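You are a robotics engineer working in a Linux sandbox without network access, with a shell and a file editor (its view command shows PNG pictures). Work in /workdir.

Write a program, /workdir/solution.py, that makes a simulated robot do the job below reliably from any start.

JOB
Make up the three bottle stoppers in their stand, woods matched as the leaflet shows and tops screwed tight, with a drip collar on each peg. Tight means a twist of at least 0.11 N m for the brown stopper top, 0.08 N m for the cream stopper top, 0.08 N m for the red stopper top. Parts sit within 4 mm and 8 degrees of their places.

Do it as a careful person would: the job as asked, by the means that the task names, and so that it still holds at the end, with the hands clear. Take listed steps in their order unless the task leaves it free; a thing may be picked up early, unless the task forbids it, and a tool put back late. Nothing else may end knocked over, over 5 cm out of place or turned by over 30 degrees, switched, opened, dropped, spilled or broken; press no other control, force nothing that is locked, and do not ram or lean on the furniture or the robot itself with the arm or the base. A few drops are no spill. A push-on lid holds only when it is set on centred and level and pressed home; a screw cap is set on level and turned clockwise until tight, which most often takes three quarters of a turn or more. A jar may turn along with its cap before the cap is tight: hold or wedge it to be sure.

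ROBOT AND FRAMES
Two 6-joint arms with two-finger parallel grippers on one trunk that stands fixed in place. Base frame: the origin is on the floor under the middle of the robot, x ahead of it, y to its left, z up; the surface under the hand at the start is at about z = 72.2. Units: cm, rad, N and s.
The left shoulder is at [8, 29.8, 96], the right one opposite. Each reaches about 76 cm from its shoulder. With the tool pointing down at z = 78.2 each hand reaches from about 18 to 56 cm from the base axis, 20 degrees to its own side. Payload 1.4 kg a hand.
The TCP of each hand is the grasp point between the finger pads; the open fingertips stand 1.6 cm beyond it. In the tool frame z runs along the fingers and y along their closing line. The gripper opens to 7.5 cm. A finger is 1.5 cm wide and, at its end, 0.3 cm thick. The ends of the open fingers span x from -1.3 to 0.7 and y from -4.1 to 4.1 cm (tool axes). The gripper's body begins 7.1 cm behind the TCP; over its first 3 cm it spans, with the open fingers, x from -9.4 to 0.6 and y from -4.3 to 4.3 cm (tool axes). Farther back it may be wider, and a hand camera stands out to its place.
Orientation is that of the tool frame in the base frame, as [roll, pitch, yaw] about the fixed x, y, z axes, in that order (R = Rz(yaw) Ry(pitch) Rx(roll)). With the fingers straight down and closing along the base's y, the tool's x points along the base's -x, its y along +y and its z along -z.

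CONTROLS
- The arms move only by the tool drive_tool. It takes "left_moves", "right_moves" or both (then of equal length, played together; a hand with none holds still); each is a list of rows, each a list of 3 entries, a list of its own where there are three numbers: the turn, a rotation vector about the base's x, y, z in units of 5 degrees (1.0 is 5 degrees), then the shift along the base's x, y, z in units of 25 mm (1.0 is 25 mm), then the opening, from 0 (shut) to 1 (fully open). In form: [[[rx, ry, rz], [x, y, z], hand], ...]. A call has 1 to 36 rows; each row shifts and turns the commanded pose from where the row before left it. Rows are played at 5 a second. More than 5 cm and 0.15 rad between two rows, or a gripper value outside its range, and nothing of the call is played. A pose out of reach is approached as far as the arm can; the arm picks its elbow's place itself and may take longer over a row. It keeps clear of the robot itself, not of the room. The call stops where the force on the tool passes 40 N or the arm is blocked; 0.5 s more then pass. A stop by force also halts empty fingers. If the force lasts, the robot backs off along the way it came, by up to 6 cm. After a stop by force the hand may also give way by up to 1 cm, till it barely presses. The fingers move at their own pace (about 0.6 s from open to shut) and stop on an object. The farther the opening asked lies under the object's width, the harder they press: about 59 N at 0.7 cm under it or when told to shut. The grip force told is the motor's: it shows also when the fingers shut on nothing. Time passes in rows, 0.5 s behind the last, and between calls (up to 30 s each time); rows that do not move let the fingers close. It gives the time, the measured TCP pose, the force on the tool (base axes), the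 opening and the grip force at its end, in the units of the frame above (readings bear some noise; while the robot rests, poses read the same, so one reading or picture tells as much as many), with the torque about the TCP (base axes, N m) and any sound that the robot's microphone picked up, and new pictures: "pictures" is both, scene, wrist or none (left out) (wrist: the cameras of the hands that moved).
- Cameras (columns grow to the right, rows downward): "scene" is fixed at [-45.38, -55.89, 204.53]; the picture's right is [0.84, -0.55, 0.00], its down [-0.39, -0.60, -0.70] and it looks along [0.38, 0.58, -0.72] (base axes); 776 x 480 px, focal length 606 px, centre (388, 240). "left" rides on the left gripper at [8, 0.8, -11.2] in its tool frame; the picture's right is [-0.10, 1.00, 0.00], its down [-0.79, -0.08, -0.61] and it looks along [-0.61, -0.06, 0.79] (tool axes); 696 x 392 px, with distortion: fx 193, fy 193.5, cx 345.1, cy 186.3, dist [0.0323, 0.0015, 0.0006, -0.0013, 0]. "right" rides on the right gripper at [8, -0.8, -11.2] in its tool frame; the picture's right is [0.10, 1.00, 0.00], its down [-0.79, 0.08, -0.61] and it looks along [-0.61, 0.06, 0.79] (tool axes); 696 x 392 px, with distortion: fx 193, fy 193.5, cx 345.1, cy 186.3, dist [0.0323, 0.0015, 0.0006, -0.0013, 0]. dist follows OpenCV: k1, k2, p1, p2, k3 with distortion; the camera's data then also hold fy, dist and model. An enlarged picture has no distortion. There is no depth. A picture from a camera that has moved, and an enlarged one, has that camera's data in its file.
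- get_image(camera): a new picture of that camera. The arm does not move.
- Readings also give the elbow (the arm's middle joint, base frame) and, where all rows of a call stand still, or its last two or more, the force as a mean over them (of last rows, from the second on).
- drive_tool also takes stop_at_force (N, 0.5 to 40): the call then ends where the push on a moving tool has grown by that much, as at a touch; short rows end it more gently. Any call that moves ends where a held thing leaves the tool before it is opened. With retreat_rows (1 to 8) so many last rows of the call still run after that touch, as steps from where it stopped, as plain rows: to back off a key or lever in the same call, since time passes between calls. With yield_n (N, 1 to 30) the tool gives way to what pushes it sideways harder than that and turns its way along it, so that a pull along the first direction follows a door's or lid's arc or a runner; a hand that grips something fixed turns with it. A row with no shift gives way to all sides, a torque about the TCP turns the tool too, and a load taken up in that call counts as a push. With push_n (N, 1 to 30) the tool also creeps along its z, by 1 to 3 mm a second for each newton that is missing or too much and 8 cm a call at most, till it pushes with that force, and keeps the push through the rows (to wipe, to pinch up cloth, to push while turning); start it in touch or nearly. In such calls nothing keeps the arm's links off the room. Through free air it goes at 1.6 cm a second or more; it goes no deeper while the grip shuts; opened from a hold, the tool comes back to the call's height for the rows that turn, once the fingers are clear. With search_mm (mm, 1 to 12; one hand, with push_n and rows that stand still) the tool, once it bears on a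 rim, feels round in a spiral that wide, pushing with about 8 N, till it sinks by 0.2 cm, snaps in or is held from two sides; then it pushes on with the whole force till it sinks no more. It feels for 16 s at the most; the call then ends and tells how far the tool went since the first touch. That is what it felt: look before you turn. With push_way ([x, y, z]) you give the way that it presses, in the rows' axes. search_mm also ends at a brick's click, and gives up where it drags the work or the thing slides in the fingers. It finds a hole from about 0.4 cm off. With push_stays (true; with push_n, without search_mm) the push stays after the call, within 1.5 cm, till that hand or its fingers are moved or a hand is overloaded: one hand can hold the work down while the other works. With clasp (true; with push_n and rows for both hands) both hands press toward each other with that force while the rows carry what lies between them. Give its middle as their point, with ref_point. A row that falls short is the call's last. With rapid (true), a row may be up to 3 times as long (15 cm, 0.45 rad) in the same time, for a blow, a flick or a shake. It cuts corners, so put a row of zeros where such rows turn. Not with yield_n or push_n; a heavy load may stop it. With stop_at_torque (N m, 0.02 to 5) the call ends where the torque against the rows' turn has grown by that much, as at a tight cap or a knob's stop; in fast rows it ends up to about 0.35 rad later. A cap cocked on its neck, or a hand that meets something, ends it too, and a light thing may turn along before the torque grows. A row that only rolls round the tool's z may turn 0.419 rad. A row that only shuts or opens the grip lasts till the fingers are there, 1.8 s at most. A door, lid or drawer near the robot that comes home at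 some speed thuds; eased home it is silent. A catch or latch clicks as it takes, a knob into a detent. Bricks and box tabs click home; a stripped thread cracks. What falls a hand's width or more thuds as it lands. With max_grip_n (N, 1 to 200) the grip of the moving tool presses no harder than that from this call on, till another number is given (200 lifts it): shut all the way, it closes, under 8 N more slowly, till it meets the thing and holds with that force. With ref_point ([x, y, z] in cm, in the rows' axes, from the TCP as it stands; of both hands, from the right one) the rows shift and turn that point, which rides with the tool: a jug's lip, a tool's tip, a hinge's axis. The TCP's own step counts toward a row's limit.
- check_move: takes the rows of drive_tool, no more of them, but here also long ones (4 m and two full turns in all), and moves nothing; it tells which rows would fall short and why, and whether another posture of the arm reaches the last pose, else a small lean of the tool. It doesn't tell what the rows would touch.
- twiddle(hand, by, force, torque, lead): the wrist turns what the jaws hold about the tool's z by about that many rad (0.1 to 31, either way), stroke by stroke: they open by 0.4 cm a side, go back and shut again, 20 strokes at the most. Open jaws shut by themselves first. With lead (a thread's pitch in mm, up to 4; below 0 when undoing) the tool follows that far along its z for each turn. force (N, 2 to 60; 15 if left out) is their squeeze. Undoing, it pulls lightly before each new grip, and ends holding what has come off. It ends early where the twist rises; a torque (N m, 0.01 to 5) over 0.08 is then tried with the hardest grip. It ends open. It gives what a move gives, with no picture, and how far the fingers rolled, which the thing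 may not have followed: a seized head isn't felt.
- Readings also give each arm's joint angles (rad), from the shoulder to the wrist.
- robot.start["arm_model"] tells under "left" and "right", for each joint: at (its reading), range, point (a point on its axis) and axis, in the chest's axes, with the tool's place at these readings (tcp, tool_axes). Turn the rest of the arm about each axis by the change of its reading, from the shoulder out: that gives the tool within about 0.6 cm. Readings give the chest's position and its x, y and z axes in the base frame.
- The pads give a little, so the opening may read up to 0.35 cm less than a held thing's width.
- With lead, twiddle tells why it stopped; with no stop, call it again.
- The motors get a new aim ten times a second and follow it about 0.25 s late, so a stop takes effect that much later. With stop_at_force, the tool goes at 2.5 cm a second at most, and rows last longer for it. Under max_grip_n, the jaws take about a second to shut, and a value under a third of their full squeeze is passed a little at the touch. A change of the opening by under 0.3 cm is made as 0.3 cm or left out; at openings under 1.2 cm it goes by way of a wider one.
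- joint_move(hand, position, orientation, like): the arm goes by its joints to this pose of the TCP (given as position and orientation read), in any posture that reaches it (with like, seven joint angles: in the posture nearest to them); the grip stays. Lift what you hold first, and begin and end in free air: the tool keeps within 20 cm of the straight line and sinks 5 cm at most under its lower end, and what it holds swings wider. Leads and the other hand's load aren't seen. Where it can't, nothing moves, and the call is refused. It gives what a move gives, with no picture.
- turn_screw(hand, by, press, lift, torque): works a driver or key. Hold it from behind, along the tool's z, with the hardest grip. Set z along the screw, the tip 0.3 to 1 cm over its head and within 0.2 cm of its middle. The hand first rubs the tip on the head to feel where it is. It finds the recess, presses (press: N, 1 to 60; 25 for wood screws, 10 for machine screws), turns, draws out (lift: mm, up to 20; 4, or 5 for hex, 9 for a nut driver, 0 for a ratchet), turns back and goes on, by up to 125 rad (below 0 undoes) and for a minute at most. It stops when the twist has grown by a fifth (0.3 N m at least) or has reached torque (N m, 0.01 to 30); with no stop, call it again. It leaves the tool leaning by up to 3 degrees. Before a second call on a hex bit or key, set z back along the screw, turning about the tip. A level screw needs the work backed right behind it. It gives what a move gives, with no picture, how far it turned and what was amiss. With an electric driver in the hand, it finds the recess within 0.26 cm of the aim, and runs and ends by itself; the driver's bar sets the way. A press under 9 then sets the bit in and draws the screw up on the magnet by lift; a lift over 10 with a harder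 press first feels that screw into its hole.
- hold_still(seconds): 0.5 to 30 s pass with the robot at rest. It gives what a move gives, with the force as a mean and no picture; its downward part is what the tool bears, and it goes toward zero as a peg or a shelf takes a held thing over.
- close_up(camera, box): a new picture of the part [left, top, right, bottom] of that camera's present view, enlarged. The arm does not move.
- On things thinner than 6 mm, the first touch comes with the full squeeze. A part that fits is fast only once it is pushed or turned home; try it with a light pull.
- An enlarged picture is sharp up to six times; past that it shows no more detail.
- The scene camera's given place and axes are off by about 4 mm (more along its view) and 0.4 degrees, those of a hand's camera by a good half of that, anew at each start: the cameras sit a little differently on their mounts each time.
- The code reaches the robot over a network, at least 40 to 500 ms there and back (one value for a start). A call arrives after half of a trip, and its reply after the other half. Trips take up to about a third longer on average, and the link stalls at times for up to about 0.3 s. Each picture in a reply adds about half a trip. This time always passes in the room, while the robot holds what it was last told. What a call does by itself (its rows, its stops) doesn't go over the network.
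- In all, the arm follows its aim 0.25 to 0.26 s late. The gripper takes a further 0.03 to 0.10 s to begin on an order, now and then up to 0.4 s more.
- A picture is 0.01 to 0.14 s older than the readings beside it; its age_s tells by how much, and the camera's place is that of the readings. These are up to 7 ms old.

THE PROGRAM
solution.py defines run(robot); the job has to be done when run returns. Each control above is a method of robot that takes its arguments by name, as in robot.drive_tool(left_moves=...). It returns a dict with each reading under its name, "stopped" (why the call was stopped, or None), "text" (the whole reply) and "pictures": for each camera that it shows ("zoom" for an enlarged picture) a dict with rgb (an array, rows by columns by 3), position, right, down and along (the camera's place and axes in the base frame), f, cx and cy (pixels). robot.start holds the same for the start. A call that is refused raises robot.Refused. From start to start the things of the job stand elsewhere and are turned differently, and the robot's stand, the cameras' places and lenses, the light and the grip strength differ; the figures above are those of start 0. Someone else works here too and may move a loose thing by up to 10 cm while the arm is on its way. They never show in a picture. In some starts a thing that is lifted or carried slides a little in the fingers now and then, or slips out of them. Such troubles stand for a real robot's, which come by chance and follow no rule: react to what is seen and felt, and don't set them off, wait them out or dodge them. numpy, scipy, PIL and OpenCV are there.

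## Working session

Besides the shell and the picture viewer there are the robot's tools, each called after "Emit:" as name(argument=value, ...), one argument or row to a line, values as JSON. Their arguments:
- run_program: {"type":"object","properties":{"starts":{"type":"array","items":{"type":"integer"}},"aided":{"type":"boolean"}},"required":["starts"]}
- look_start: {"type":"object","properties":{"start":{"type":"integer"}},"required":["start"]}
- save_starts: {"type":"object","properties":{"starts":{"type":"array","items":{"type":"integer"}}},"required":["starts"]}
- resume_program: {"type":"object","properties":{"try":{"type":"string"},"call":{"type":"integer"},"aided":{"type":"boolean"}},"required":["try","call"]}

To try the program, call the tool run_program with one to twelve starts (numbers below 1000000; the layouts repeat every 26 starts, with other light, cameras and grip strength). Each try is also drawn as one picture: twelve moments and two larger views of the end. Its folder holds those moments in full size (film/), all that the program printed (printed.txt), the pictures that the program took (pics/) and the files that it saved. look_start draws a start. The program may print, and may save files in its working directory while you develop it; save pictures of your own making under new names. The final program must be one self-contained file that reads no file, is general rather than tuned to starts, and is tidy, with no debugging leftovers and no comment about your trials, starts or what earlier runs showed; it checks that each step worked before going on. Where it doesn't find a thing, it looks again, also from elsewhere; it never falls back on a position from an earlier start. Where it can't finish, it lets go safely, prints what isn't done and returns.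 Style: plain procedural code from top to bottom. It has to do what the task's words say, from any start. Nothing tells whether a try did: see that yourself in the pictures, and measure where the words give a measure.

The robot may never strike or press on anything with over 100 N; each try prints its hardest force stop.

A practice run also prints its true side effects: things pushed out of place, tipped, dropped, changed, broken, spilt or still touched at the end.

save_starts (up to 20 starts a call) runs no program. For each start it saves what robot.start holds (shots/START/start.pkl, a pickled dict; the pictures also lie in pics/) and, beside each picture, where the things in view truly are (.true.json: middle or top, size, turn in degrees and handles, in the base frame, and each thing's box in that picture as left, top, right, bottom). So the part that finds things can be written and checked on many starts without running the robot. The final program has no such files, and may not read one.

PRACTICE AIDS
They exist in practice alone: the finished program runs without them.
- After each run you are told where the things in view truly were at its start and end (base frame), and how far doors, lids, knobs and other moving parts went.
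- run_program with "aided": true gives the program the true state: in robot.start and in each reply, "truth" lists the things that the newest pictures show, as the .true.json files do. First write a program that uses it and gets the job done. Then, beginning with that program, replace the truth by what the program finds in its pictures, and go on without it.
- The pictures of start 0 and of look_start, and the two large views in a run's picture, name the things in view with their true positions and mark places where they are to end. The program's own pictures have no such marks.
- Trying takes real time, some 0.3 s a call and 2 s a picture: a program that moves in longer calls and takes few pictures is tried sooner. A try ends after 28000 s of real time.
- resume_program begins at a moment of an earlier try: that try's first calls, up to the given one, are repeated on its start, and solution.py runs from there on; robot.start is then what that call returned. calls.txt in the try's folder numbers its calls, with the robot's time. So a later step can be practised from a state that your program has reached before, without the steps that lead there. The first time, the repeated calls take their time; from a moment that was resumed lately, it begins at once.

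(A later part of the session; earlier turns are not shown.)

```bash
cd /workdir && cat src/g_handling.py
```

```text
# ---------------------------------------------------------------- handling a part

HOVER = 5.5
GRIP = 40


def title(part):
    return part['shape'] if ' ' in part['shape'] else f"{part['wood']} {part['shape']}"


def doubt_along(axes, shifts, turns):
    """The covariance of a pose whose spreads are given along the axes."""
    both = np.kron(np.eye(2), axes)
    return both @ np.diag(np.square([*shifts, *turns])) @ both.T


def enlarge(view, shape, pose):
    return close_up(view, middle(shape, pose), max(length(shape) / 2, 2.0) + 1.2)


def confirm(hand, part):
    """Measures from close by where a loose part lies; it counts as lost where it is not found there."""
    shape, pose = part['shape'], part['pose']
    zoom = enlarge(look(hand), shape, pose)
    upright = angle_between(pose[1][:, 2], UP) < 8
    guesses = [(pose[0], np.eye(3))] if upright else [pose] + [reversed_pose(shape, pose)] * (kind(shape) == 'top')
    doubt = doubt_along(np.eye(3), (0.3, 0.3, 0.12), (0.005,) * 3 if upright else (0.05, 0.05, 0.15))
    fits = [fit_part(shape, guess, [zoom], doubt, others=known_things([part])) for guess in guesses]
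    found, share, count = max(fits, key=lambda fit: fit[1] + 0.05 * (fit is fits[0]))
    dev_log('confirm', title(part), [round(fit[1], 2) for fit in fits], count, 'moved', middle(shape, found) - middle(shape, pose), dev_miss(part, found))  #dev
    dev_shot('confirm', zoom, [(shape, found)])  #dev
    if share < ENOUGH[kind(shape)] - 0.05 or count < 25:
        part['pose'] = None
        raise Trouble(f'the {title(part)} is not where it was')
    part['pose'] = found


def check_hold(hand, view, spread):
    """Measures how the part lies in the hand; tells the enlarged picture."""
    arm = arms[hand]
    shape, tool = arm['held']['shape'], view['tool']
    expected = compose(tool, arm['hold'])
    zoom = enlarge(view, shape, expected)
    doubt = doubt_along(tool[1], (spread, 0.3 * spread, spread), (0.15 * spread, 0.4 * spread, 0.15 * spread))
    pose, share, count = fit_part(shape, expected, [dict(zoom, blocked=0 * zoom['blocked'])], doubt)
    dev_log('hold', title(arm['held']), share, count, 'slid', (middle(shape, pose) - middle(shape, expected)) @ tool[1], np.degrees(np.cross(expected[1][:, 2], pose[1][:, 2]) @ tool[1]), dev_miss(arm['held'], pose), 'ray', unit(pose[0] - view['eye'][0]))  #dev
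    dev_shot('hold', zoom, [(shape, pose)])  #dev
    if share > 0.25:
        arm['hold'] = compose(inverse(tool), pose)
    return zoom


def pick_up(part, seat):
    """Takes a part on the cheapest way to its seat; tells the plan."""
    shape = part['shape']
    for _ in range(3):
        way, before = plan(part, seat), part['pose']
        if way['cost'] == math.inf:
            raise Trouble(f'no grasp was found for the {title(part)}')
        hand = way['hand']
        dev_log('PLAN', title(part), hand, way['cost'], dev_turn(way['pose']), 'opening', way['opening'], 'stations', len(way['stations']))  #dev
        park(OTHER[hand])
        arms[hand]['opening'] = way['opening']
        travel(hand, shifted(way['pose'], HOVER * UP))
        confirm(hand, part)
        step = waist(shape, part['pose']) - waist(shape, before)
        if np.linalg.norm(step) < 0.8 and angle_between(before[1][:, 2], part['pose'][1][:, 2]) < 8:
            break
    else:
        raise Trouble(f'the {title(part)} does not lie still')
    arm, grasp = arms[hand], shifted(way['pose'], step * (1, 1, 0))
    move(hand, shifted(grasp, 2.8 * UP))
    steer(hand, np.zeros(3), grasp[0], (0.9, 0.1))
    grip(hand, 0, GRIP)
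    hold = compose(inverse(tool_pose(hand)), part['pose'])
    if shape in REVERSIBLE and hold[1][2, 2] > 0:
        hold = reversed_pose(shape, hold)
    arm.update(held=part, hold=shifted(hold, (0, -waist(shape, hold)[1], 0)))
    part['pose'] = None
    dev_log('gripped', arm['width'], 'of', way['opening'] - SPARE, 'waist', waist(shape, hold))  #dev
    narrowest = min(2 * max(r for r, _ in PROFILES[shape]), length(shape))
    if not narrowest - 0.8 < arm['width'] < way['opening'] - 0.3:
        raise Trouble(f'the fingers did not close on the {title(part)}')
    move(hand, shifted(grasp, HOVER * UP))
    check_hold(hand, look(hand), 0.3)
    return way


def let_go(hand):
    """Opens the fingers a little and lifts them clear."""
    arm = arms[hand]
    grip(hand, min(arm['width'] + 1.0, FULL_OPENING))
    arm['held'] = None
    move(hand, shifted(tool_pose(hand), HOVER * UP))


def put_down(hand, pose, tool):
    """Lays the held part on the board."""
    part = arms[hand]['held']
    dev_log('PUT DOWN', title(part), dev_turn(tool), middle(part['shape'], pose))  #dev
    travel(hand, shifted(tool, 3 * UP))
    move(hand, shifted(tool, 1.0 * UP))
    steer(hand, np.zeros(3), tool[0], (0.3, -0.1))
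    part['pose'] = pose
    let_go(hand)
    if angle_between(pose[1][:, 2], UP) < 45:
        part['pose'] = middle(part['shape'], pose) * (1, 1, 0), np.eye(3)
    confirm(hand, part)


def fetch(part, place):
    """Brings a part into a hand in such a way that it can be seated; tells the hand and its pose at the seat."""
    for _ in range(4):
        lay = part['pose']
        way = pick_up(part, seat_pose(part['shape'], place))
        hand = way['hand']
        cost, tool = best_seating(hand, part, arms[hand]['hold'], seat_pose(part['shape'], place))
        detour = best_station(hand, part, arms[hand]['hold'], way['stations'] + [{'pose': lay, 'to come': 20.0}])
        dev_log('seating', cost, dev_turn(tool), 'detour', detour[0])  #dev
        if cost < detour[0]:
            return hand, tool
        if detour[0] == math.inf:
            break
        put_down(hand, *detour[1:])
    raise Trouble(f'the {title(part)} could not be taken the right way round')


# ---------------------------------------------------------------- seating a part

def stand_outline(pose, view):
    edges = visible_edges(view, placed_edges(STAND_EDGES, pose))
    edges = edges[~hidden_by(things_in_view(), edges[:, :3], view['eye'][0])]
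    return edges[:, :3], edges[:, 3:6]


def things_in_view():
    return known_things() + [(arm['held']['shape'], compose(tool_pose(hand), arm['hold']))
                             for hand, arm in arms.items() if arm['held'] is not None]


def find_entry(hand, shape, place):
    """Measures in one view how the part lies in the hand and where the hole, stud or peg is that it goes to."""
    view = look(hand)
    check_hold(hand, view, 0.15)
    y = (PEGS if shape == 'collar' else HOLES)[place]
    stand, share, count = fit_edges(stand_outline, world['stand'], [view],
                                    doubt_along(np.eye(3), (0.2, 0.2, 0.1), (0.003, 0.003, 0.01)), (0.4, 0.3, 0.2, 0.15))
    dev_log('  stand', share, count, difference(world['stand'], stand) * [1, 1, 1, 57, 57, 57])  #dev
    entry = compose(stand, (np.array([0, y, ENTRY[kind(shape)]]), np.eye(3)))[0]
    zoom = close_up(view, entry, 3.0)
    doubt = doubt_along(np.eye(3), (0.05,) * 3, (0.003,) * 3)
    if kind(shape) in ('cone', 'stopper'):
        pose, share, count = fit_edges(stand_outline, stand, [zoom], doubt, (0.15, 0.1, 0.1))
        seen = compose(pose, (np.array([0, y, ENTRY[kind(shape)]]), np.eye(3)))[0]
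        dev_shot('entry', zoom, [], pose)  #dev
    else:
        target, foot = ('peg', STAND[1][2]) if shape == 'collar' else ('cone', SEATED['cone'])
        expected = compose(stand, (np.array([0, y, foot]), np.eye(3)))
        others = [(other, pose) for other, pose in things_in_view()
                  if other != target or np.linalg.norm(pose[0] - expected[0]) > 2]
        pose, share, count = fit_part(target, expected, [zoom], doubt, (0.2, 0.15, 0.1, 0.1), others)
        seen = pose[0] + pose[1][:, 2] * (ENTRY[kind(shape)] - foot)
        dev_shot('entry', zoom, [(target, pose)])  #dev
    dev_log('  entry', share, count, seen - entry, 'nominal', seen - on_stand(y, ENTRY[kind(shape)])[0])  #dev
    return seen if share > 0.3 else entry


def foot_of_held(hand):
    return compose(tool_pose(hand), arms[hand]['hold'])[0]


def level_over(hand, point):
    """Moves the held part upright to a point."""
    tool = tool_pose(hand)
    foot, axes = compose(tool, arms[hand]['hold'])
    move(hand, shifted(turned(tool, foot, swing(axes[:, 2], UP)), point - foot))


# Where the pecks come down, outward from the shoulder and to the side. A part that is pressed on a rim slides outward.
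PECKS = [(-0.12, 0), (-0.12, 0), (0, 0), (-0.25, 0), (0.15, 0), (-0.1, 0.13), (-0.1, -0.13), (0, 0), (-0.1, 0.22), (-0.1, -0.22)]


def insert(hand, place, tool):
    """Sets the held part over its hole, stud or peg, pecks till it sinks, and lowers it to its seat."""
    arm = arms[hand]
    shape = arm['held']['shape']
    depth = ENTRY[kind(shape)] - SEATED[kind(shape)]
    travel(hand, shifted(tool, (depth + 2.0) * UP))
    entry = find_entry(hand, shape, place)
    level_over(hand, entry + 1.3 * UP)
    outward = unit((entry - shoulder(hand)) * (1, 1, 0))
    sideways = np.cross(UP, outward)
    for i, (out, side) in enumerate(PECKS):
        if i % 2 == 0:
            entry = find_entry(hand, shape, place)
        goal = entry + out * outward + side * sideways
        steer(hand, arm['hold'][0], goal, (0.9, 0.5))
        for _ in range(2):
            stray = (goal - foot_of_held(hand)) @ sideways
            if abs(stray) > 0.08:
                nudge(hand, stray * sideways)
        free, height = arm['aim'], foot_of_held(hand)[2] - entry[2]
        dev_log('peck', i, 'from', (foot_of_held(hand) - entry) @ np.array([outward, sideways, UP]).T)  #dev
        nudge(hand, -(height + 1.2) * UP, 0.15)
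        for _ in range(4):
            miss = entry + side * sideways - foot_of_held(hand)
            dev_log('   at', (foot_of_held(hand) - entry) @ np.array([outward, sideways, UP]).T)  #dev
            if miss[2] > 0.35:
                drive(hand, [shifted(free, -(height + depth + 0.3) * UP)], 0.2, rests=0)
                return entry
            nudge(hand, unit(miss * (1, 1, 0)) * np.clip(1.5 * np.linalg.norm(miss[:2]), 0.15, 0.35), 0.2)
        drive(hand, [shifted(free, 1.2 * UP)], 0.4, rests=0)
    raise Trouble(f"the {title(arm['held'])} does not go on")


def press_home(hand, entry):
    """Pushes the held part down till it is at the height of its seat."""
    shape = arms[hand]['held']['shape']
    for _ in range(4):
        left = foot_of_held(hand)[2] - entry[2] + ENTRY[kind(shape)] - SEATED[kind(shape)]
        dev_log('  home', foot_of_held(hand) - entry, left)  #dev
        if left < 0.15:
            break
        nudge(hand, -min(left + 0.3, 1.0) * UP, 0.2)


def check_seated(hand, part, place):
    """Looks whether a part that was let go sits at its place."""
    shape = part['shape']
    seat = seat_pose(shape, place)
    zoom = enlarge(look(hand), shape, seat)
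    pose, share, count = fit_part(shape, seat, [zoom], doubt_along(np.eye(3), (0.1, 0.1, 0.3), (0.05, 0.05, 0.01)),
                                  others=[thing for thing in known_things([part]) if np.linalg.norm((thing[1][0] - seat[0])[:2]) > 2])
    dev_log('SEATED?', title(part), place, share, count, pose[0] - seat[0], angle_between(pose[1][:, 2], UP), dev_miss(part, seat))  #dev
    dev_shot('seated', zoom, [(shape, pose)])  #dev
    if share < 0.25 or np.linalg.norm(pose[0] - seat[0]) > 0.4 or angle_between(pose[1][:, 2], UP) > 8:
        part['pose'] = None
        raise Trouble(f'the {title(part)} does not sit at its place')
    part.update(pose=seat, place=place)


def set_in_place(hand, place, tool):
    part = arms[hand]['held']
    press_home(hand, insert(hand, place, tool))
    part['pose'] = seat_pose(part['shape'], place)
    let_go(hand)
    check_seated(hand, part, place)


# ---------------------------------------------------------------- screwing a top on

# How far up the cone the turning hand has its TCP, the thread's pitch (mm) and the twist asked for (N m).
CHUCK = 2.6
PITCH = 1.5
TIGHT = 0.25


def start_thread(hand, entry):
    """Turns the held top clockwise on its stud as far as the hand can go, pressing lightly."""
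    arm = arms[hand]
    foot = foot_of_held(hand)
    tool = shifted(tool_pose(hand), (entry - foot) * (1, 1, 0))
    centre = np.r_[entry[:2], foot[2]]
    poses = compose((centre, about_z(-np.radians(np.arange(0, 121, 5)))), shifted(tool, -centre))
    free = np.isfinite(pose_costs(hand, poses, arm['width'], [])[0]) | (np.arange(len(poses[0])) < 8)
    count = np.r_[free, False].argmin()
    if drive(hand, [pressing(hand, pose, centre, -3 * UP) for pose in zip(poses[0][:count], poses[1][:count])], 0.7)['stopped']:
        raise Trouble('the arm was stopped')
    dev_log('stroke', 5 * (count - 1), foot_of_held(hand) - entry)  #dev
    drive(hand, [reach(hand, (poses[0][count - 1], poses[1][count - 1]))[1]], rests=0)


def lift_stopper(hand, place):
    """Lifts the held top. If its cone and ring come along, they are one loose stopper from then on."""
    arm = arms[hand]
    top, below = arm['held'], [part for part in world['parts'] if part['place'] == place and part['shape'] != 'collar']
    shape = f"loose {top['wood']} stopper"
    drive(hand, [reach(hand, shifted(tool_pose(hand), 5.5 * UP))[1]], 0.25, rests=0)
    hold = compose(arm['hold'], (-TOP_HEIGHTS[shape][1] * UP, np.eye(3)))
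    view = look(hand)
    hanging = compose(view['tool'], hold)
    zoom = enlarge(view, 'cone', hanging)
    shares = [fit_part('cone', pose, [dict(zoom, blocked=0 * zoom['blocked'])], doubt_along(np.eye(3), (0.2,) * 3, (0.04,) * 3),
                       others=[('ring', compose(pose, (5.2 * UP, np.eye(3))))])[1] for pose in (hanging, seat_pose('cone', place))]
    dev_log('LIFTED?', shares, dev_miss(dict(shape='cone'), hanging))  #dev
    dev_shot('lifted', zoom, [('cone', hanging)])  #dev
    if shares[0] < max(shares[1], 0.25):
        return False
    stopper = dict(shape=shape, wood=top['wood'], pose=None, place=None)
    world['parts'] = [part for part in world['parts'] if not any(part is used for used in below + [top])] + [stopper]
    arm.update(held=stopper, hold=hold)
    return True


def choose_meeting(holder):
    """Poses in mid air for both hands, such that the one at the cone can roll far either way."""
    turner = OTHER[holder]
    places = np.array(list(itertools.product(range(32, 45, 4), range(-10, 11, 4), (100, 105, 110), range(-100, -39, 10),
                                             range(60, 101, 10))), float)
    readings = places[:, :3] * (1, SIDE[turner], 1), tool_axes(places[:, 3] * SIDE[turner], places[:, 4])
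    grasps = compose(correction(turner, arms[turner]['q']), readings)
    rolled = [rough_joints(turner, (grasps[0], grasps[1] @ about_z(roll))) for roll in np.arange(-1.6, 1.7, 0.4)]
    room = np.min([joint_room(q) for q in rolled], 0)
    cones = grasps[0][:, None] - CHUCK * grasps[1][:, None, :, 2], grasps[1][:, None]
    holds = holding_poses(arms[holder]['hold'], cones)
    merit = np.minimum(room[:, None], 1.5 * joint_room(rough_joints(holder, holds)))
    merit += 0.1 * np.min([np.minimum(q - JOINT_LOW, JOINT_HIGH - q)[:, :5].min(1) for q in rolled], 0)[:, None]
    i, j = np.unravel_index(np.nan_to_num(merit, nan=-1).argmax(), merit.shape)
    dev_log('meeting', places[i], room[i], merit[i, j])  #dev
    return (holds[0][i, j], holds[1][i, j]), (grasps[0][i], grasps[1][i])


def tighten(holder):
    """Holds a loose stopper out by its top while the other hand screws the cone in."""
    turner = OTHER[holder]
    stopper = arms[holder]['held']
    holding, grasp = choose_meeting(holder)
    grip(holder, 0)
    travel(holder, holding)
    dev_log('MEET', holder, dev_turn(holding), joint_room(arms[holder]['q']))  #dev
    check_hold(holder, look(holder), 0.3)
    stopper['pose'] = compose(tool_pose(holder), arms[holder]['hold'])
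    arms[turner]['opening'] = 4.5
    travel(turner, shifted(grasp, -8 * grasp[1][:, 2]))
    zoom = enlarge(look(turner), stopper['shape'], stopper['pose'])
    pose, share, count = fit_part(stopper['shape'], stopper['pose'], [zoom], doubt_along(np.eye(3), (0.3,) * 3, (0.03,) * 3))
    dev_log('  seen', share, count, difference(stopper['pose'], pose), dev_miss(stopper, pose))  #dev
    dev_shot('meet', zoom, [(stopper['shape'], pose)])  #dev
    axis = pose[1][:, 2]
    grasp = pose[0] + CHUCK * axis, swing(grasp[1][:, 2], axis) @ grasp[1]
    move(turner, shifted(grasp, -2.5 * axis))
    move(turner, grasp)
    steer(turner, np.zeros(3), grasp[0], (0,))
    dev_state('meet')  #dev
    dev_hook(holder, turner)  #dev
    for _ in range(3):
        reply = call('twiddle', hand=turner, by=24, force=20, torque=TIGHT, lead=PITCH)
        dev_log('twiddle', arms[turner]['width'], difference(grasp, tool_pose(turner)))  #dev
        dev_shot('twiddled', enlarge(look(turner), stopper['shape'], pose), [])  #dev
        dev_shot('twiddled', enlarge(look(holder), stopper['shape'], pose), [])  #dev
        break
    arms[turner]['aim'] = arms[turner]['reading']
    grip(turner, 4.5)
    move(turner, shifted(tool_pose(turner), -8 * axis))
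    park(turner)
    old = stopper['shape']
    stopper.update(shape=old.replace('loose', 'tight'), pose=None)
    arms[holder]['hold'] = compose(arms[holder]['hold'], (0.4 * UP, np.eye(3)))
    check_hold(holder, look(holder), 0.2)
```

```bash
cd /workdir && cat src/d_motion.py
```

```text
# ---------------------------------------------------------------- keeping clear

# The middle of the pads, in tool axes.
PAD = np.array([-0.05, 0.0, 1.0])

# Balls that fill a finger: height along the tool, radius, and places along the tool's x.
FINGER = [(1.45, 0.15, (0.55, 0.1, -0.4)), (0.8, 0.22, (0.5, -0.3, -1.05)), (0.0, 0.28, (0.45, -0.6, -1.7)),
          (-1.0, 0.38, (0.35, -0.7, -1.7, -2.6)), (-2.0, 0.6, (0.1, -1.2, -2.4, -3.4)),
          (-3.3, 0.85, (-0.1, -1.8, -3.5, -5.2)), (-5.1, 1.2, (-0.5, -2.8, -5.0, -6.8, -8.4))]
PALM = ([(x, y, -7.8, 1.3) for x in (0, -2.7, -5.4, -8.1) for y in (-4.8, -2.4, 0, 2.4, 4.8)]
        + [(-4.4, 0, -11.5, 3.0), (-4.4, 0, -16.6, 4.0), (-4.4, 0, -22.0, 4.5), (2, 0, -12, 1.5), (5.5, 0, -12.5, 1.5)])


def hand_balls(hand, opening):
    """Rows of centre and radius, in tool axes, of balls that fill a hand at an opening (or at many)."""
    fingers = [(x, side * r, z, r) for z, r, xs in FINGER for x in xs for side in (-1, 1)]
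    balls = np.array(fingers + PALM + [(9, 0.8 * SIDE[hand], -12.5, 1.9)])
    balls[:, 3] += 0.025 * np.linalg.norm(balls[:, :3] - PAD, axis=1)
    apart = np.zeros_like(balls)
    apart[:len(fingers), 1] = np.sign(balls[:len(fingers), 1]) / 2
    return balls + np.multiply.outer(opening, apart)


def gaps(poses, balls, but=()):
    """For each pose, the least gap from the balls to the surfaces below and to everything else."""
    points = poses[0][..., None, :] + balls[..., :3] @ np.swapaxes(poses[1], -1, -2)
    local = in_stand_axes(points)
    below = np.minimum(points[..., 2] - TABLE, box_distance(points, BOARD))
    below = np.minimum(below, np.where((np.abs(local[..., :2]) < STAND[1][:2]).all(-1), local[..., 2] - STAND[1][2], 99))
    beside = np.minimum(box_distance(points, RACK), box_distance(local, (STAND[0], STAND[1] - 0.6 * UP)))
    low, high = points.reshape(-1, 3).min(0) - 12, points.reshape(-1, 3).max(0) + 12
    for shape, pose in known_things(but):
        if (pose[0] > low).all() and (pose[0] < high).all():
            beside = np.minimum(beside, part_distance(points, shape, pose))
    if world['leaflet'] is not None:
        beside = np.minimum(beside, box_distance((points - world['leaflet'][0]) @ world['leaflet'][1], LEAFLET))
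    return (below - balls[..., 3]).min(-1), (beside - balls[..., 3]).min(-1)


def loaded_balls(hand):
    arm = arms[hand]
    balls = hand_balls(hand, max(arm['opening'], arm['width']))
    if arm['held'] is None:
        return balls
    points = arm['hold'][0] + skin(arm['held']['shape']) @ arm['hold'][1].T
    return np.vstack([balls, np.c_[points, np.zeros(len(points))]])


# ---------------------------------------------------------------- moving

LEAD = np.array([0.8, 0.8, 1.3, 0.04, 0.04, 0.04])
STIFFNESS = np.array([8000, 8000, 8000, 1000, 1000, 1000])


def joint_path(start, goal):
    return np.linspace(start, goal, int(np.abs(goal - start).max() / 0.06) + 2)


def route(hand, goal):
    """Joint angles that lead to the goal by way of raised poses, keeping well clear of everything."""
    arm = arms[hand]
    balls = loaded_balls(hand)

    def clear(q):
        below, beside = gaps(link_frames(hand, q, arm['errors'])[-1], balls)
        return np.minimum(0.4 * below, beside)

    def raised(q):
        pose = link_frames(hand, q, arm['errors'])[-1]
        back = unit((shoulder(hand) - pose[0]) * (1, 1, 0))
        lifts = [rough_joints(hand, shifted(pose, up * UP + pull * back))
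                 for up, pull in ((3, 0), (6, 0), (6, 3), (10, 0), (10, 4), (14, 2), (14, 8), (20, 12))]
        return [q] + [lift for lift in lifts if joint_room(lift) > 0.02]

    def fault(a, b, ends):
        path = joint_path(a, b)
        places = link_frames(hand, path, arm['errors'])[-1][0]
        wanted = np.min([gap - 0.15 + 0.2 * np.linalg.norm((places - place) * (1.5, 1.5, 0.2), axis=1)
                         for place, gap in ends], 0)
        return max(0.0, (np.minimum(wanted, 3.0) - clear(path)).max())

    ends = [(link_frames(hand, q, arm['errors'])[-1][0], clear(q)) for q in (arm['q'], goal)]
    ups = [(q, fault(arm['q'], q, ends)) for q in raised(arm['q'])]
    downs = [(q, fault(q, goal, ends)) for q in raised(goal)]
    ways = [(30 * (f + g) + np.abs(np.diff([arm['q'], a, b, goal], axis=0)).max(1).sum(), a, b)
            for a, f in ups for b, g in downs]
    best = (math.inf,)
    for cost, a, b in sorted(ways, key=lambda way: way[0]):
        if cost < best[0]:
            best = min(best, (cost + 30 * fault(a, b, ends), a, b), key=lambda way: way[0])
    dev_log('  route', hand, best[0]) if best[0] > 8 else None  #dev
    if best[0] > 60:
        raise Trouble('no clear way for the arm')
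    return [arm['q'], best[1], best[2], goal]


def travel_to_joints(hand, goal):
    stops = route(hand, goal)
    readings = []
    for a, b in zip(stops, stops[1:]):
        if np.abs(a - b).max() > 1e-6:
            readings += list(zip(*link_frames(hand, joint_path(a, b)[1:])[-1]))
    if readings and drive(hand, readings)['stopped']:
        raise Trouble('the arm was stopped on its way')


def travel(hand, pose):
    """Brings the TCP to a pose through free air."""
    q = reach(hand, pose)[0]
    if joint_room(q) < 0:
        raise Trouble('a pose is out of reach')
    travel_to_joints(hand, q)


def move(hand, pose, pace=0.4, **options):
    """Moves the TCP straight to a pose; the aim keeps its lead over the reading, which makes up for sag and friction."""
    arm = arms[hand]
    q, reading = reach(hand, pose)
    if not np.isfinite(q).all():
        raise Trouble('a pose is out of reach')
    lead = np.clip(difference(arm['reading'], arm['aim']), -LEAD, LEAD)
    if drive(hand, [nudged(reading, lead)], pace, rests=0, **options)['stopped']:
        raise Trouble('the arm was stopped')


def nudge(hand, step, pace=0.4):
    """Shifts the aim by a step that is given in the board frame."""
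    arm = arms[hand]
    if drive(hand, [shifted(arm['aim'], step @ correction(hand, arm['q'])[1])], pace, rests=0)['stopped']:
        raise Trouble('the arm was stopped')


def steer(hand, local, goal, heights):
    """Works a point of the tool down to each height over a goal, taking out what it strays at every step."""
    for height in heights:
        tool = tool_pose(hand)
        miss = goal + height * UP - tool[0] - tool[1] @ local
        if np.linalg.norm(miss[:2]) > 0.04 or abs(miss[2]) > 0.12:
            nudge(hand, miss * (0.85, 0.85, 1.0 if abs(miss[2]) > 0.12 else 0.0))
            dev_log('  steer', height, miss, '->', goal + height * UP - tool_pose(hand)[0] - tool_pose(hand)[1] @ local)  #dev


def grip(hand, opening, force=59):
    arms[hand]['opening'] = opening
    drive(hand, [], max_grip_n=force)


def pressing(hand, pose, point, push):
    """The aim under which the tool, held up at a pose, pushes with a force (N) at a point."""
    q = reach(hand, pose)[0]
    if not np.isfinite(q).all():
        raise Trouble('a pose is out of reach')
    frames = link_frames(hand, q + np.vstack([np.zeros(6), 1e-4 * np.eye(6)]), arms[hand]['errors'])[-1]
    slopes = np.array([difference((frames[0][0], frames[1][0]), (p, r)) for p, r in zip(*frames)][1:]) / 1e-4
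    torques = slopes @ np.r_[push, np.cross(point - pose[0], push)]
    return link_frames(hand, q + torques / STIFFNESS)[-1]
```

```bash
cd /workdir && cat src/e_looking.py src/f_planning.py
```

```text
# ---------------------------------------------------------------- looking round

# For the left arm, mirrored for the right: x, y, z, heading and lean; the first in the base frame.
PARKED = (22, 48, 97, 35, 0)
FIRST_LOOKS = [(33, 17, 97, -15, 8), (30, 8, 97, -30, 5), (36, 26, 97, -25, 15), (28, 22, 101, 10, 10), (36, 6, 99, -50, 15)]
ROUND = [(-12, 28, 19, -5, -8), (-3, 35, 18, -35, 0), (4, 27, 18, -10, 5), (3, 16, 18, 35, 10), (4, 5, 19, -25, 10),
         (-7, 6, 20, -70, 0), (-9, 18, 20, 55, 0)]


def mirrored(hand, x, y, z, heading, lean):
    return np.array([x, y * SIDE[hand], z], float), tool_axes(heading * SIDE[hand], lean)


def swing_to(hand, q):
    """Goes straight by the joints, high above everything."""
    drive(hand, list(zip(*link_frames(hand, joint_path(arms[hand]['q'], q)[1:])[-1])))


def park(hand):
    q = solve_joints(hand, mirrored(hand, *PARKED))
    if np.abs(q - arms[hand]['q']).max() > 0.1:
        (travel_to_joints if arms[hand]['sightings'] else swing_to)(hand, q)


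def look(hand):
    view = photograph(hand)
    view['sighted'] = sight(view)
    return view


def find_board(hand):
    for place in FIRST_LOOKS:
        swing_to(hand, solve_joints(hand, mirrored(hand, *place)))
        view = look(hand)
        if view['sighted']:
            return view
    raise Trouble('the parts board was not found')


def look_round(hand):
    """Wide pictures of the hand's half of the board."""
    park(OTHER[hand])
    views = [] if arms[hand]['sightings'] else [find_board(hand)]
    for x, y, z, heading, lean in ROUND:
        poses = [mirrored(hand, x, y, z, heading, lean + more) for more in range(0, 50, 5)]
        for pose in [pose for pose in poses if joint_room(reach(hand, pose)[0]) > 0.05][:1]:
            travel(hand, pose)
            views.append(look(hand))
    arms[hand]['sample view'] = views[-1]
    return views


def viewpoints(hand):
    """Reachable poses clear of everything, each with the view that the camera would have."""
    x, y, heading, lean = np.array(list(itertools.product(range(-18, 15, 8), range(-6, 45, 8), range(-90, 91, 30),
                                                          (-12, 8, 28)))).T
    poses = np.c_[x, y * SIDE[hand], np.full(len(x), 16.0)], tool_axes(heading, lean)
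    q = rough_joints(hand, poses)
    usable = (joint_room(q) > 0.1) & (np.minimum(*gaps(poses, hand_balls(hand, FULL_OPENING))) > 4)
    model = arms[hand]['sample view']
    mount = compose(inverse(model['tool']), model['eye'])
    return [(pose, angles, dict(model, eye=compose(pose, mount)))
            for pose, angles in zip(zip(poses[0][usable], poses[1][usable]), q[usable])]


def inspect(hand, spots, times=3, closely=True):
    """Pictures of each spot from several sides."""
    if not spots:
        return []
    park(OTHER[hand])
    spots = np.array(spots)
    corners = spots[:, None] + np.array([[2.5, 0, 0], [-2.5, 0, 0], [0, 2.5, 0], [0, -2.5, 0], [0, 0, 4]])
    choices = viewpoints(hand)
    backs = np.array([view['eye'][0] for _, _, view in choices])[:, None] - spots
    far, backs = np.linalg.norm(backs, axis=2), unit(backs)
    worth = np.array([(in_picture(view, corners).all(1) & in_sight(view, spots + 0.5 * UP)) for _, _, view in choices])
    worth = worth * np.minimum(1, 28 / far) * (0.4 + 0.6 * backs[..., 2]) * (far < 45)
    seen, views = np.zeros(len(spots)), []
    for _ in range(3 * times):
        gains = worth * (seen < times)
        ways = np.array([np.abs(q - arms[hand]['q']).max() for _, q, _ in choices])
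        best = (gains.sum(1) / (1 + 0.15 * ways)).argmax()
        if gains[best].max() < 0.15:
            break
        travel(hand, choices[best][0])
        views.append(look(hand))
        wide, zooms = views[-1], []
        for i in np.nonzero(gains[best] > 0.15)[0]:
            if closely and not any(in_picture(zoom, corners[i]).all() for zoom in zooms):
                zooms.append(close_up(wide, spots[i] + UP, 5.0))
            seen[i] += 1
            worth[:, i] *= np.minimum(1, np.linalg.norm(backs[:, i] - backs[best, i], axis=1) / 0.55)
        views += zooms
    return views


def nearer_hand(point):
    return min(SIDE, key=lambda hand: np.linalg.norm((shoulder(hand) - point)[:2]))


def take_stock(hand, views):
    """Looks closer at what the wide pictures show, beginning with this hand, till the lost parts are found."""
    tried = []
    for _ in range(4):
        if not lost_parts():
            break
        spots = busy_spots([view for view in views if not view['enlarged']], known_things())
        spots = [spot for spot in spots if all(np.linalg.norm(spot - other) > 1.5 for other in tried)][:len(lost_parts()) + 2]
        tried += spots
        for looker in (hand, OTHER[hand]):
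            mine = [spot for spot in spots if nearer_hand(spot) == looker]
            if mine and lost_parts():
                views = views + inspect(looker, mine)
                recognise(views, mine)
                hand = looker


def survey():
    """Ties both arms to the board and finds the leaflet and the parts."""
    views = []
    for hand in SIDE:
        first = not arms[hand]['sightings']
        if first and arms[OTHER[hand]]['sightings']:
            arms[hand].update(foot=arms[OTHER[hand]]['errors'][0], foot_spread=np.array([1.5, 1.5, 0.7, 0.008, 0.008, 0.02]))
            calibrate(hand)
        own = look_round(hand)
        if first:
            measure_mount(hand, own)
        views += own
    find_leaflet(views)
    take_stock('right', views)
# ---------------------------------------------------------------- choosing grasps

# The height on each shape's axis where the pads take it, and the tilts at which it may be put down.
WAISTS = {'cone': 4.7, 'ring': 0.9, 'collar': 1.2, 'red top': 2.15, 'brown top': 2.7, 'cream top': 1.9}
RESTS = {'cone': (91,), 'ring': (0, 20), 'collar': (0, 20), 'red top': (0, 87), 'brown top': (0, 72), 'cream top': (0, 90)}
WAISTS.update({shape: height + WAISTS[top] for shape, (top, height) in TOP_HEIGHTS.items()})
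RESTS.update({shape: (82,) for shape in TOP_HEIGHTS})
REVERSIBLE = ('ring', 'collar')
SPARE = 1.5
REGRASP = 3.0
STROKE = 60


def tool_turns(cants):
    """Tool axes of every heading and lean, with the closing line so many degrees off level."""
    heading, cant, lean = np.radians(np.array(list(itertools.product(range(0, 360, 15), cants, range(-35, 66, 5)))).T)
    return about_z(heading) @ about_x(cant) @ about_y(-lean) @ POINTING_DOWN


LEVEL_TURNS = tool_turns([0])
ALL_TURNS = tool_turns([0, -10, 10, -20, 20, -28, 28])


def waist(shape, pose):
    return pose[0] + WAISTS[shape] * pose[1][..., 2]


def lacking(have, least, ample):
    """The cost of having little room: none where it is ample, 1 at the least that will do, endless below that."""
    return np.where(have < least, np.inf, (np.maximum(ample - have, 0) / (ample - least)) ** 2)


def pose_costs(hand, poses, openings, but):
    """The cost of coming down to each tool pose, and how far short of it the fingers have to stop."""
    room = np.minimum(*[joint_room(rough_joints(hand, shifted(poses, height * UP))) for height in (0, 6)])
    costs, short = 3 * lacking(room, 0.04, 0.3), np.zeros(len(room))
    rows = np.nonzero(np.isfinite(costs) & (poses[1][:, 2, 2] < -0.25))[0]
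    costs[np.setdiff1d(np.arange(len(room)), rows)] = np.inf
    if len(rows):
        balls = hand_balls(hand, np.broadcast_to(openings, room.shape)[rows])
        below, beside = gaps((poses[0][rows], poses[1][rows]), balls, but)
        above = gaps((poses[0][rows] + 2.5 * UP, poses[1][rows]), balls, but)[1]
        short[rows] = np.maximum(0.2 - below, 0)
        costs[rows] += 2 * lacking(0.55 - short[rows], 0, 0.5) + 3 * lacking(np.minimum(beside, above), 0.2, 1.3)
    return costs, short


def pinches(shape, pose, turns):
    """The tool poses that take a part under these turns, the openings that they need and the cost of their skew."""
    centre, closing = waist(shape, pose), turns[:, :, 1]
    across = (pose[0] + skin(shape) @ pose[1].T - centre) @ closing.T
    low, high = across.min(0), across.max(0)
    skew = np.arcsin(np.minimum(np.abs(closing @ pose[1][:, 2]), 1))
    costs = 4 * np.sin(2 * skew) ** 2 + skew + 6 * closing[:, 2] ** 2 + lacking(FULL_OPENING - high + low, 1.2, SPARE)
    places = centre + closing * (low + high)[:, None] / 2 - turns @ PAD
    return (places, turns), np.minimum(high - low + SPARE, FULL_OPENING), costs


def lies_in_hand(shape, axis, turns):
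    """A number for the way that a part's axis lies in the hand under each turn."""
    x, y, z = (axis @ turns).T
    way = np.where(z > 0, -1, 1) if shape in REVERSIBLE else 1
    lean, skew = np.degrees([np.arctan2(-way * x, -way * z), np.arcsin(np.clip(way * y, -1, 1))])
    return (np.rint(lean / 5) % 72 * 13 + np.rint(skew / 15) + 6).astype(int)


def seat_costs(hand, shape, seat, poses, openings, but):
    """The cost of seating a part from each tool pose. A top needs room for a stroke; the camera should look down."""
    costs = []
    for stroke in np.radians(np.linspace(0, -STROKE, 4)) if kind(shape) == 'top' else [0.0]:
        swung = compose((seat[0], about_z(stroke)), shifted(poses, -seat[0]))
        costs.append(pose_costs(hand, swung, openings, but)[0])
    return np.mean(costs, 0) + 1.5 * (1 + poses[1][:, 2, 2])


def clear_spots(part):
    """Places spread over the board where there is room to put a part down."""
    grid = np.array([(x, y, 1.5) for x in np.arange(-11, 11.1, 2) for y in np.arange(-35, 35.1, 2)])
    room = gaps((grid, np.eye(3)), np.zeros((1, 4)), [part])[1] - length(part['shape']) / 2
    spots = []
    for i in np.argsort(0.12 * grid[:, 0] - np.minimum(room, 6)):
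        if room[i] > 2.5 and all(np.linalg.norm(grid[i, :2] - spot[:2]) > 8 for spot in spots):
            spots.append(grid[i] * (1, 1, 0))
    return spots[:14]


def way_stations(part):
    """Resting poses to put a part down in, each with the cost of every turn of either hand there."""
    shape, stations = part['shape'], []
    for spot, tilt in itertools.product(clear_spots(part), RESTS[shape]):
        lying = about_y(math.radians(tilt))
        centre = spot - ((skin(shape) - WAISTS[shape] * UP) @ lying.T)[:, 2].min() * UP
        costs = {hand: pose_costs(hand, (centre - LEVEL_TURNS @ PAD, LEVEL_TURNS), 6.5, [part])[0] for hand in SIDE}
        for heading in range(0, 360, 15) if tilt else [0]:
            axes = about_z(math.radians(heading)) @ lying
            pose = centre - WAISTS[shape] * axes[:, 2], axes
            skewed = pinches(shape, pose, LEVEL_TURNS)[2] + 0.5 * (0 < tilt < 45)
            stations.append(dict(pose=pose, costs={hand: costs[hand] + skewed for hand in SIDE},
                                 lies=lies_in_hand(shape, axes[:, 2], LEVEL_TURNS)))
    return stations


def plan(part, seat):
    """The first grasp of the cheapest way to a seat, by way of stations where no one grasp serves at both ends."""
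    shape, pose = part['shape'], part['pose']
    turns = about_z(math.atan2(pose[1][1, 2], pose[1][0, 2])) @ ALL_TURNS
    poses, openings, skewed = pinches(shape, pose, turns)
    lies = lies_in_hand(shape, pose[1][:, 2], turns)
    seated, widths, _ = pinches(shape, shifted(seat, 0.4 * UP), LEVEL_TURNS)
    starts, to_come, stations = {}, {}, []
    for hand in SIDE:
        starts[hand] = pose_costs(hand, poses, openings, [part])
        to_come[hand] = np.full(72 * 13, np.inf)
        np.minimum.at(to_come[hand], lies_in_hand(shape, UP, LEVEL_TURNS),
                      seat_costs(hand, shape, seat, seated, widths - 0.7, [part]))

    def cheapest():
        totals = {hand: starts[hand][0] + skewed + to_come[hand][lies] for hand in SIDE}
        return min((totals[hand].min(), hand, totals[hand].argmin()) for hand in SIDE)

    if cheapest()[0] > REGRASP:
        stations = way_stations(part)
        for _ in range(3):
            for station in stations:
                station['to come'] = REGRASP + min((station['costs'][hand] + to_come[hand][station['lies']]).min() for hand in SIDE)
            for station, hand in itertools.product(stations, SIDE):
                np.minimum.at(to_come[hand], station['lies'], station['costs'][hand] + station['to come'])
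    cost, hand, i = cheapest()
    return dict(cost=cost, hand=hand, pose=(poses[0][i] + starts[hand][1][i] * UP, turns[i]), opening=openings[i], stations=stations)


def holding_poses(hold, pose, step=10):
    """The tool poses that bring a held part to a pose, all round its axis."""
    spins = about_z(np.radians(np.arange(0, 360, step)))
    return compose((pose[0], pose[1] @ spins), inverse(hold))


def best_station(hand, part, hold, stations):
    """The cost, the part's pose and the tool's pose for putting a held part down where it is best taken on from."""
    best = math.inf, None, None
    for station in sorted(stations, key=lambda station: station['to come']):
        if station['to come'] < best[0]:
            poses = holding_poses(hold, station['pose'])
            costs, short = pose_costs(hand, poses, 6.5, [part])
            i = costs.argmin()
            if costs[i] + station['to come'] < best[0]:
                best = costs[i] + station['to come'], station['pose'], (poses[0][i] + short[i] * UP, poses[1][i])
    return best


def best_seating(hand, part, hold, seat):
    """The cost and the tool's pose for bringing a held part to its seat."""
    poses = holding_poses(hold, shifted(seat, 0.4 * UP))
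    costs = seat_costs(hand, part['shape'], seat, poses, 2 * max(r for r, _ in PROFILES[part['shape']]) + 0.8, [part])
    i = costs.argmin()
    return costs[i], (poses[0][i] - 0.4 * UP, poses[1][i])
```

```bash
cd /workdir && cat dev.py exp12.py; cat last.sh; ls runs
```

```text
import pickle as _pickle, time as _time, os as _os
np.set_printoptions(precision=2, suppress=True, linewidth=220)
_dev = dict(n=0, time=0, truth=None, t0=_time.time(), quiet=False, offline=False)
def dev_log(*a):
    s = ' '.join(str(np.round(x, 2)) if isinstance(x, (float, np.floating)) else str(x) for x in a)
    if _dev['offline']:
        if not _dev['quiet']: print(s)
        return
    with open('log.txt', 'a') as f: f.write(f"[{_dev['n']} {_dev['time']:.0f}s] {s}\n")
def dev_call(control, arguments, reply):
    _dev['n'] += 1
    _dev['time'] = reply.get('time', _dev['time'])
    if reply.get('truth'): _dev['truth'] = reply['truth']
    extra = [l for l in reply['text'].split('\n') if not l.startswith(('time', 'left', 'right', 'chest', 'pictures', 'truth')) and 'times; it has' not in l and not l.startswith('taken') and l.strip()]
    if reply['stopped'] or extra: dev_log('  call', control, {k: v for k, v in arguments.items() if 'moves' not in k and k != 'pictures'}, 'STOPPED' if reply['stopped'] else '', '|'.join(extra)[:300])
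def dev_slim(view):
    return {k: (cv2.imencode('.png', v)[1] if k in ('rgb', 'blocked') else v) for k, v in view.items() if k not in ('smooth', 'gradients')}
def dev_fat(view):
    v = dict(view); v['rgb'] = cv2.imdecode(v['rgb'], -1); v['blocked'] = cv2.imdecode(v['blocked'], -1)
    v['smooth'] = cv2.GaussianBlur(v['rgb'].astype(np.float32), (0, 0), 0.8); v['gradients'] = {}; return v
def dev_save(name, obj):
    _pickle.dump(obj, open(name + '.pkl', 'wb'))

class _Offline:
    class Refused(Exception): pass
    def __init__(self, start): self.start = start
def dev_offline(start=0):
    _dev['offline'] = True
    begin(_Offline(_pickle.load(open(f'/workdir/shots/{start}/start.pkl', 'rb'))))
def dev_truth(hand=None, show=True):
    """truth in the board frame"""
    out = []
    for t in _dev['truth'] or []:
        if 'board' in t['name']: _dev['board'] = np.array(t['centre'][:2] + [73.4])
    for t in _dev['truth'] or []:
        out.append(dict(t, c=np.array(t['centre']) - _dev['board']))
    return out
def dev_near(point, radius=6):
    return '; '.join(f"{t['name'].split()[0]} {t['name'].split()[-1]} {t['c']} y{t['yaw']:.0f} t{t['tilt']}" for t in dev_truth() if np.linalg.norm((t['c'] - point)[:2]) < radius and 'board' not in t['name'] or 'stand' in t['name'])
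def dev_state(name):
    A = {h: dict(a, **({'sample view': dev_slim(a['sample view'])} if 'sample view' in a else {})) for h, a in arms.items()}
    dev_save('s%04d_%s' % (_dev['n'], name.replace(' ', '_')), dict(arms=A, world={k: v for k, v in world.items() if k not in ('robot', 'vote')}, n=_dev['n'], board=_dev.get('board')))
def dev_resume(robot, path):
    d = _pickle.load(open(path, 'rb'))
    begin(robot); arms.update(d['arms']); world.update(d.get('world', {})); _dev['n'] = d.get('n', 0); _dev['board'] = d.get('board')
    for a in arms.values():
        if 'sample view' in a: a['sample view'] = dev_fat(a['sample view'])
    old = {h: arms[h]['reading'] for h in arms}
    take_readings(robot.start)
    for h in arms:
        off = difference(old[h], arms[h]['reading'])
        if np.abs(off).max() > 0.3: arms[h]['aim'] = arms[h]['reading']; dev_log('resume differs', h, off)
    return d

def dev_survey(path):
    """load a survey offline"""
    d = _pickle.load(open(path, 'rb')); dev_offline(0); arms.update(d['arms'])
    views = [dev_fat(v) for v in d['views'] + d.get('more', [])]; _dev['spots'] = d.get('spots')
    for v in views:
        half = v['width']/2
        for side in (-1, 1):
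            c = [(x, side*(half+out), z) for x, z, th in ((0.9, 1.8, 0.5), (-0.7, 1.8, 0.5), (0.9, -4.5, 2.6), (0.9, -6.0, 2.6), (-9.4, -4.2, 1.0)) for out in (-0.05, th)]
            e = compose(inverse(v['reading']), v['given'])
            cv2.fillConvexPoly(v['blocked'], cv2.convexHull(np.round(project(v, np.array(c), e)).astype(np.int32)), 255)
    _dev['truth'] = d['truth']
    return views
def dev_draw(items, views, name='m', size=200, cols=8):
    """items: (shape, pose, label); one row of crops for each"""
    rows = []
    for shape, pose, label in items:
        c = middle(shape, pose); crops = []
        good = [v for v in views if in_picture(v, c[None])[0]]
        good.sort(key=lambda v: np.linalg.norm(v['eye'][0]-c)/v['focal'][0])
        for v in good[:cols]:
            px = project(v, c); rad = (length(shape)/2+1.6)*np.abs(project(v, c+0.1*np.eye(3))-px).max()/0.1
            k = size/2/rad; M = np.array([[k, 0, size/2-k*px[0]], [0, k, size/2-k*px[1]]])
            im = cv2.warpAffine(v['rgb'], M, (size, size), flags=cv2.INTER_CUBIC)
            P, T, s = outline(shape, pose, v['eye'][0]); s &= in_sight(v, P)
            for p in project(v, P[s]): cv2.circle(im, tuple(np.round((M@np.r_[p, 1])*16).astype(int)), 10 if size < 300 else 16, (0, 255, 0), -1, cv2.LINE_AA, 4)
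            crops.append(im)
        crops += [np.zeros((size, size, 3), np.uint8)]*(cols-len(crops))
        row = np.hstack(crops); cv2.putText(row, label, (2, 12), 0, 0.42, (0, 255, 255)); rows.append(row)
    cv2.imwrite(f'/workdir/v/{name}.png', np.vstack(rows)[..., ::-1])

def dev_turn(T):
    z=T[1][:,2]; y=T[1][:,1]; h=math.degrees(math.atan2(-y[0],y[1])); cant=math.degrees(math.asin(y[2]))
    return f"h{h:.0f} l{math.degrees(math.atan2(z@direction(h,90),-z[2])):.0f}"+(f" c{cant:.0f}" if abs(cant)>2 else '')
def dev_miss(part, pose):
    """estimate minus truth"""
    if not _dev['truth']: return ''
    shape = part['shape']
    if kind(shape) == 'stopper': shape = 'cone'
    try: T = [t for t in dev_truth() if t['name'].split()[-1] == kind(shape)]
    except Exception: return 'no board'
    if not T: return 'no truth'
    c = middle(shape, pose); t = min(T, key=lambda t: np.linalg.norm(t['c'] - c))
    return f"err {c - t['c']} tilt {angle_between(pose[1][:, 2], UP):.1f}/{t['tilt']}"
def dev_peek(hand):
    return ''
def dev_shot(name, view, items, stand=None):
    if _dev['offline']: return
    im = view['rgb'].copy(); pts = []
    for shape, pose in items:
        P, T, s = outline(shape, pose, view['eye'][0]); pts.append(P[s])
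    if stand is not None: pts.append(stand_outline(stand, view)[0])
    for P in pts:
        for p in project(view, P): cv2.circle(im, tuple(np.round(p*16).astype(int).tolist()), 18, (0, 255, 0), -1, cv2.LINE_AA, 4)
    cv2.putText(im, f"{_dev['n']} {name}", (4, 22), 0, 0.8, (255, 255, 0), 2)
    cv2.imwrite(f"z{_dev['n']:04d}_{name}.jpg", im[..., ::-1])
def dev_hook(*a): pass
def hook(holder, turner):
    r0 = arms[turner]['reading']; h0 = arms[holder]['reading']
    for kw in (dict(by=3, force=20, lead=1.5), dict(by=3, force=20), dict(by=6, force=40, torque=0.25), dict(by=6, force=40, torque=0.25, lead=1.5), dict(by=8, force=15, torque=0.25, lead=1.5)):
        t = _dev['time']; reply = call('twiddle', hand=turner, **kw)
        d = difference(r0, arms[turner]['reading']); dev_log('   took', _dev['time'] - t, 'moved', d[:3] @ r0[1], d[3:] @ r0[1], arms[turner]['q'], arms[turner]['width'], 'holder', difference(h0, arms[holder]['reading']))
        photograph(holder); T = {t['name'].split()[-1]: t for t in dev_truth() if t['c'][2] > 15}
        if 'top' in T and 'cone' in T: dev_log('   apart', np.linalg.norm(T['top']['c'] - T['cone']['c']) + 3.95 - 1.85, T['cone']['yaw'], T['top']['yaw'])
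    raise SystemExit
def run(robot):
    globals()['dev_hook'] = hook
    dev_resume(robot, '/workdir/runs/021_start13/s0112_cone.pkl')
    part = [p for p in world['parts'] if title(p) == 'brown ring'][0]
    hand, tool = fetch(part, 'right'); set_in_place(hand, 'right', tool)
    part = [p for p in world['parts'] if title(p) == 'red top'][0]
    hand, tool = fetch(part, 'right')
    for k in range(3):
        start_thread(hand, insert(hand, 'right', tool))
        if lift_stopper(hand, 'right'): break
    else: return
    try: tighten(hand)
    except SystemExit: pass
d=$(ls -d /workdir/runs/* | tail -1); date; echo $d; grep -v "${1:-sight\|steer}" $d/log.txt | sed 's/np.float64//g; s/\[ /[/g; s/  */ /g; s/ \]/]/g' | cut -c1-${2:-260}; ls $d | grep pkl | tr '\n' ' '
002_start1
004_start5
005_start16
005_start2
005_start5
006_start5
007_start16
007_start25
008_start0
008_start1
008_start2
008_start3
009_start2
010_start2
011_start2
012_start2
013_start2
014_start2
015_start2
016_start10
016_start12
016_start14
016_start15
016_start17
016_start18
016_start19
016_start20
016_start22
016_start23
016_start24
016_start25
017_start13
017_start16
017_start5
017_start7
019_start25
020_start13
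020_start17
020_start18
020_start19
020_start20
020_start23
020_start24
020_start3
021_start13
022_start13
023_start13
024_start13
025_start13
```

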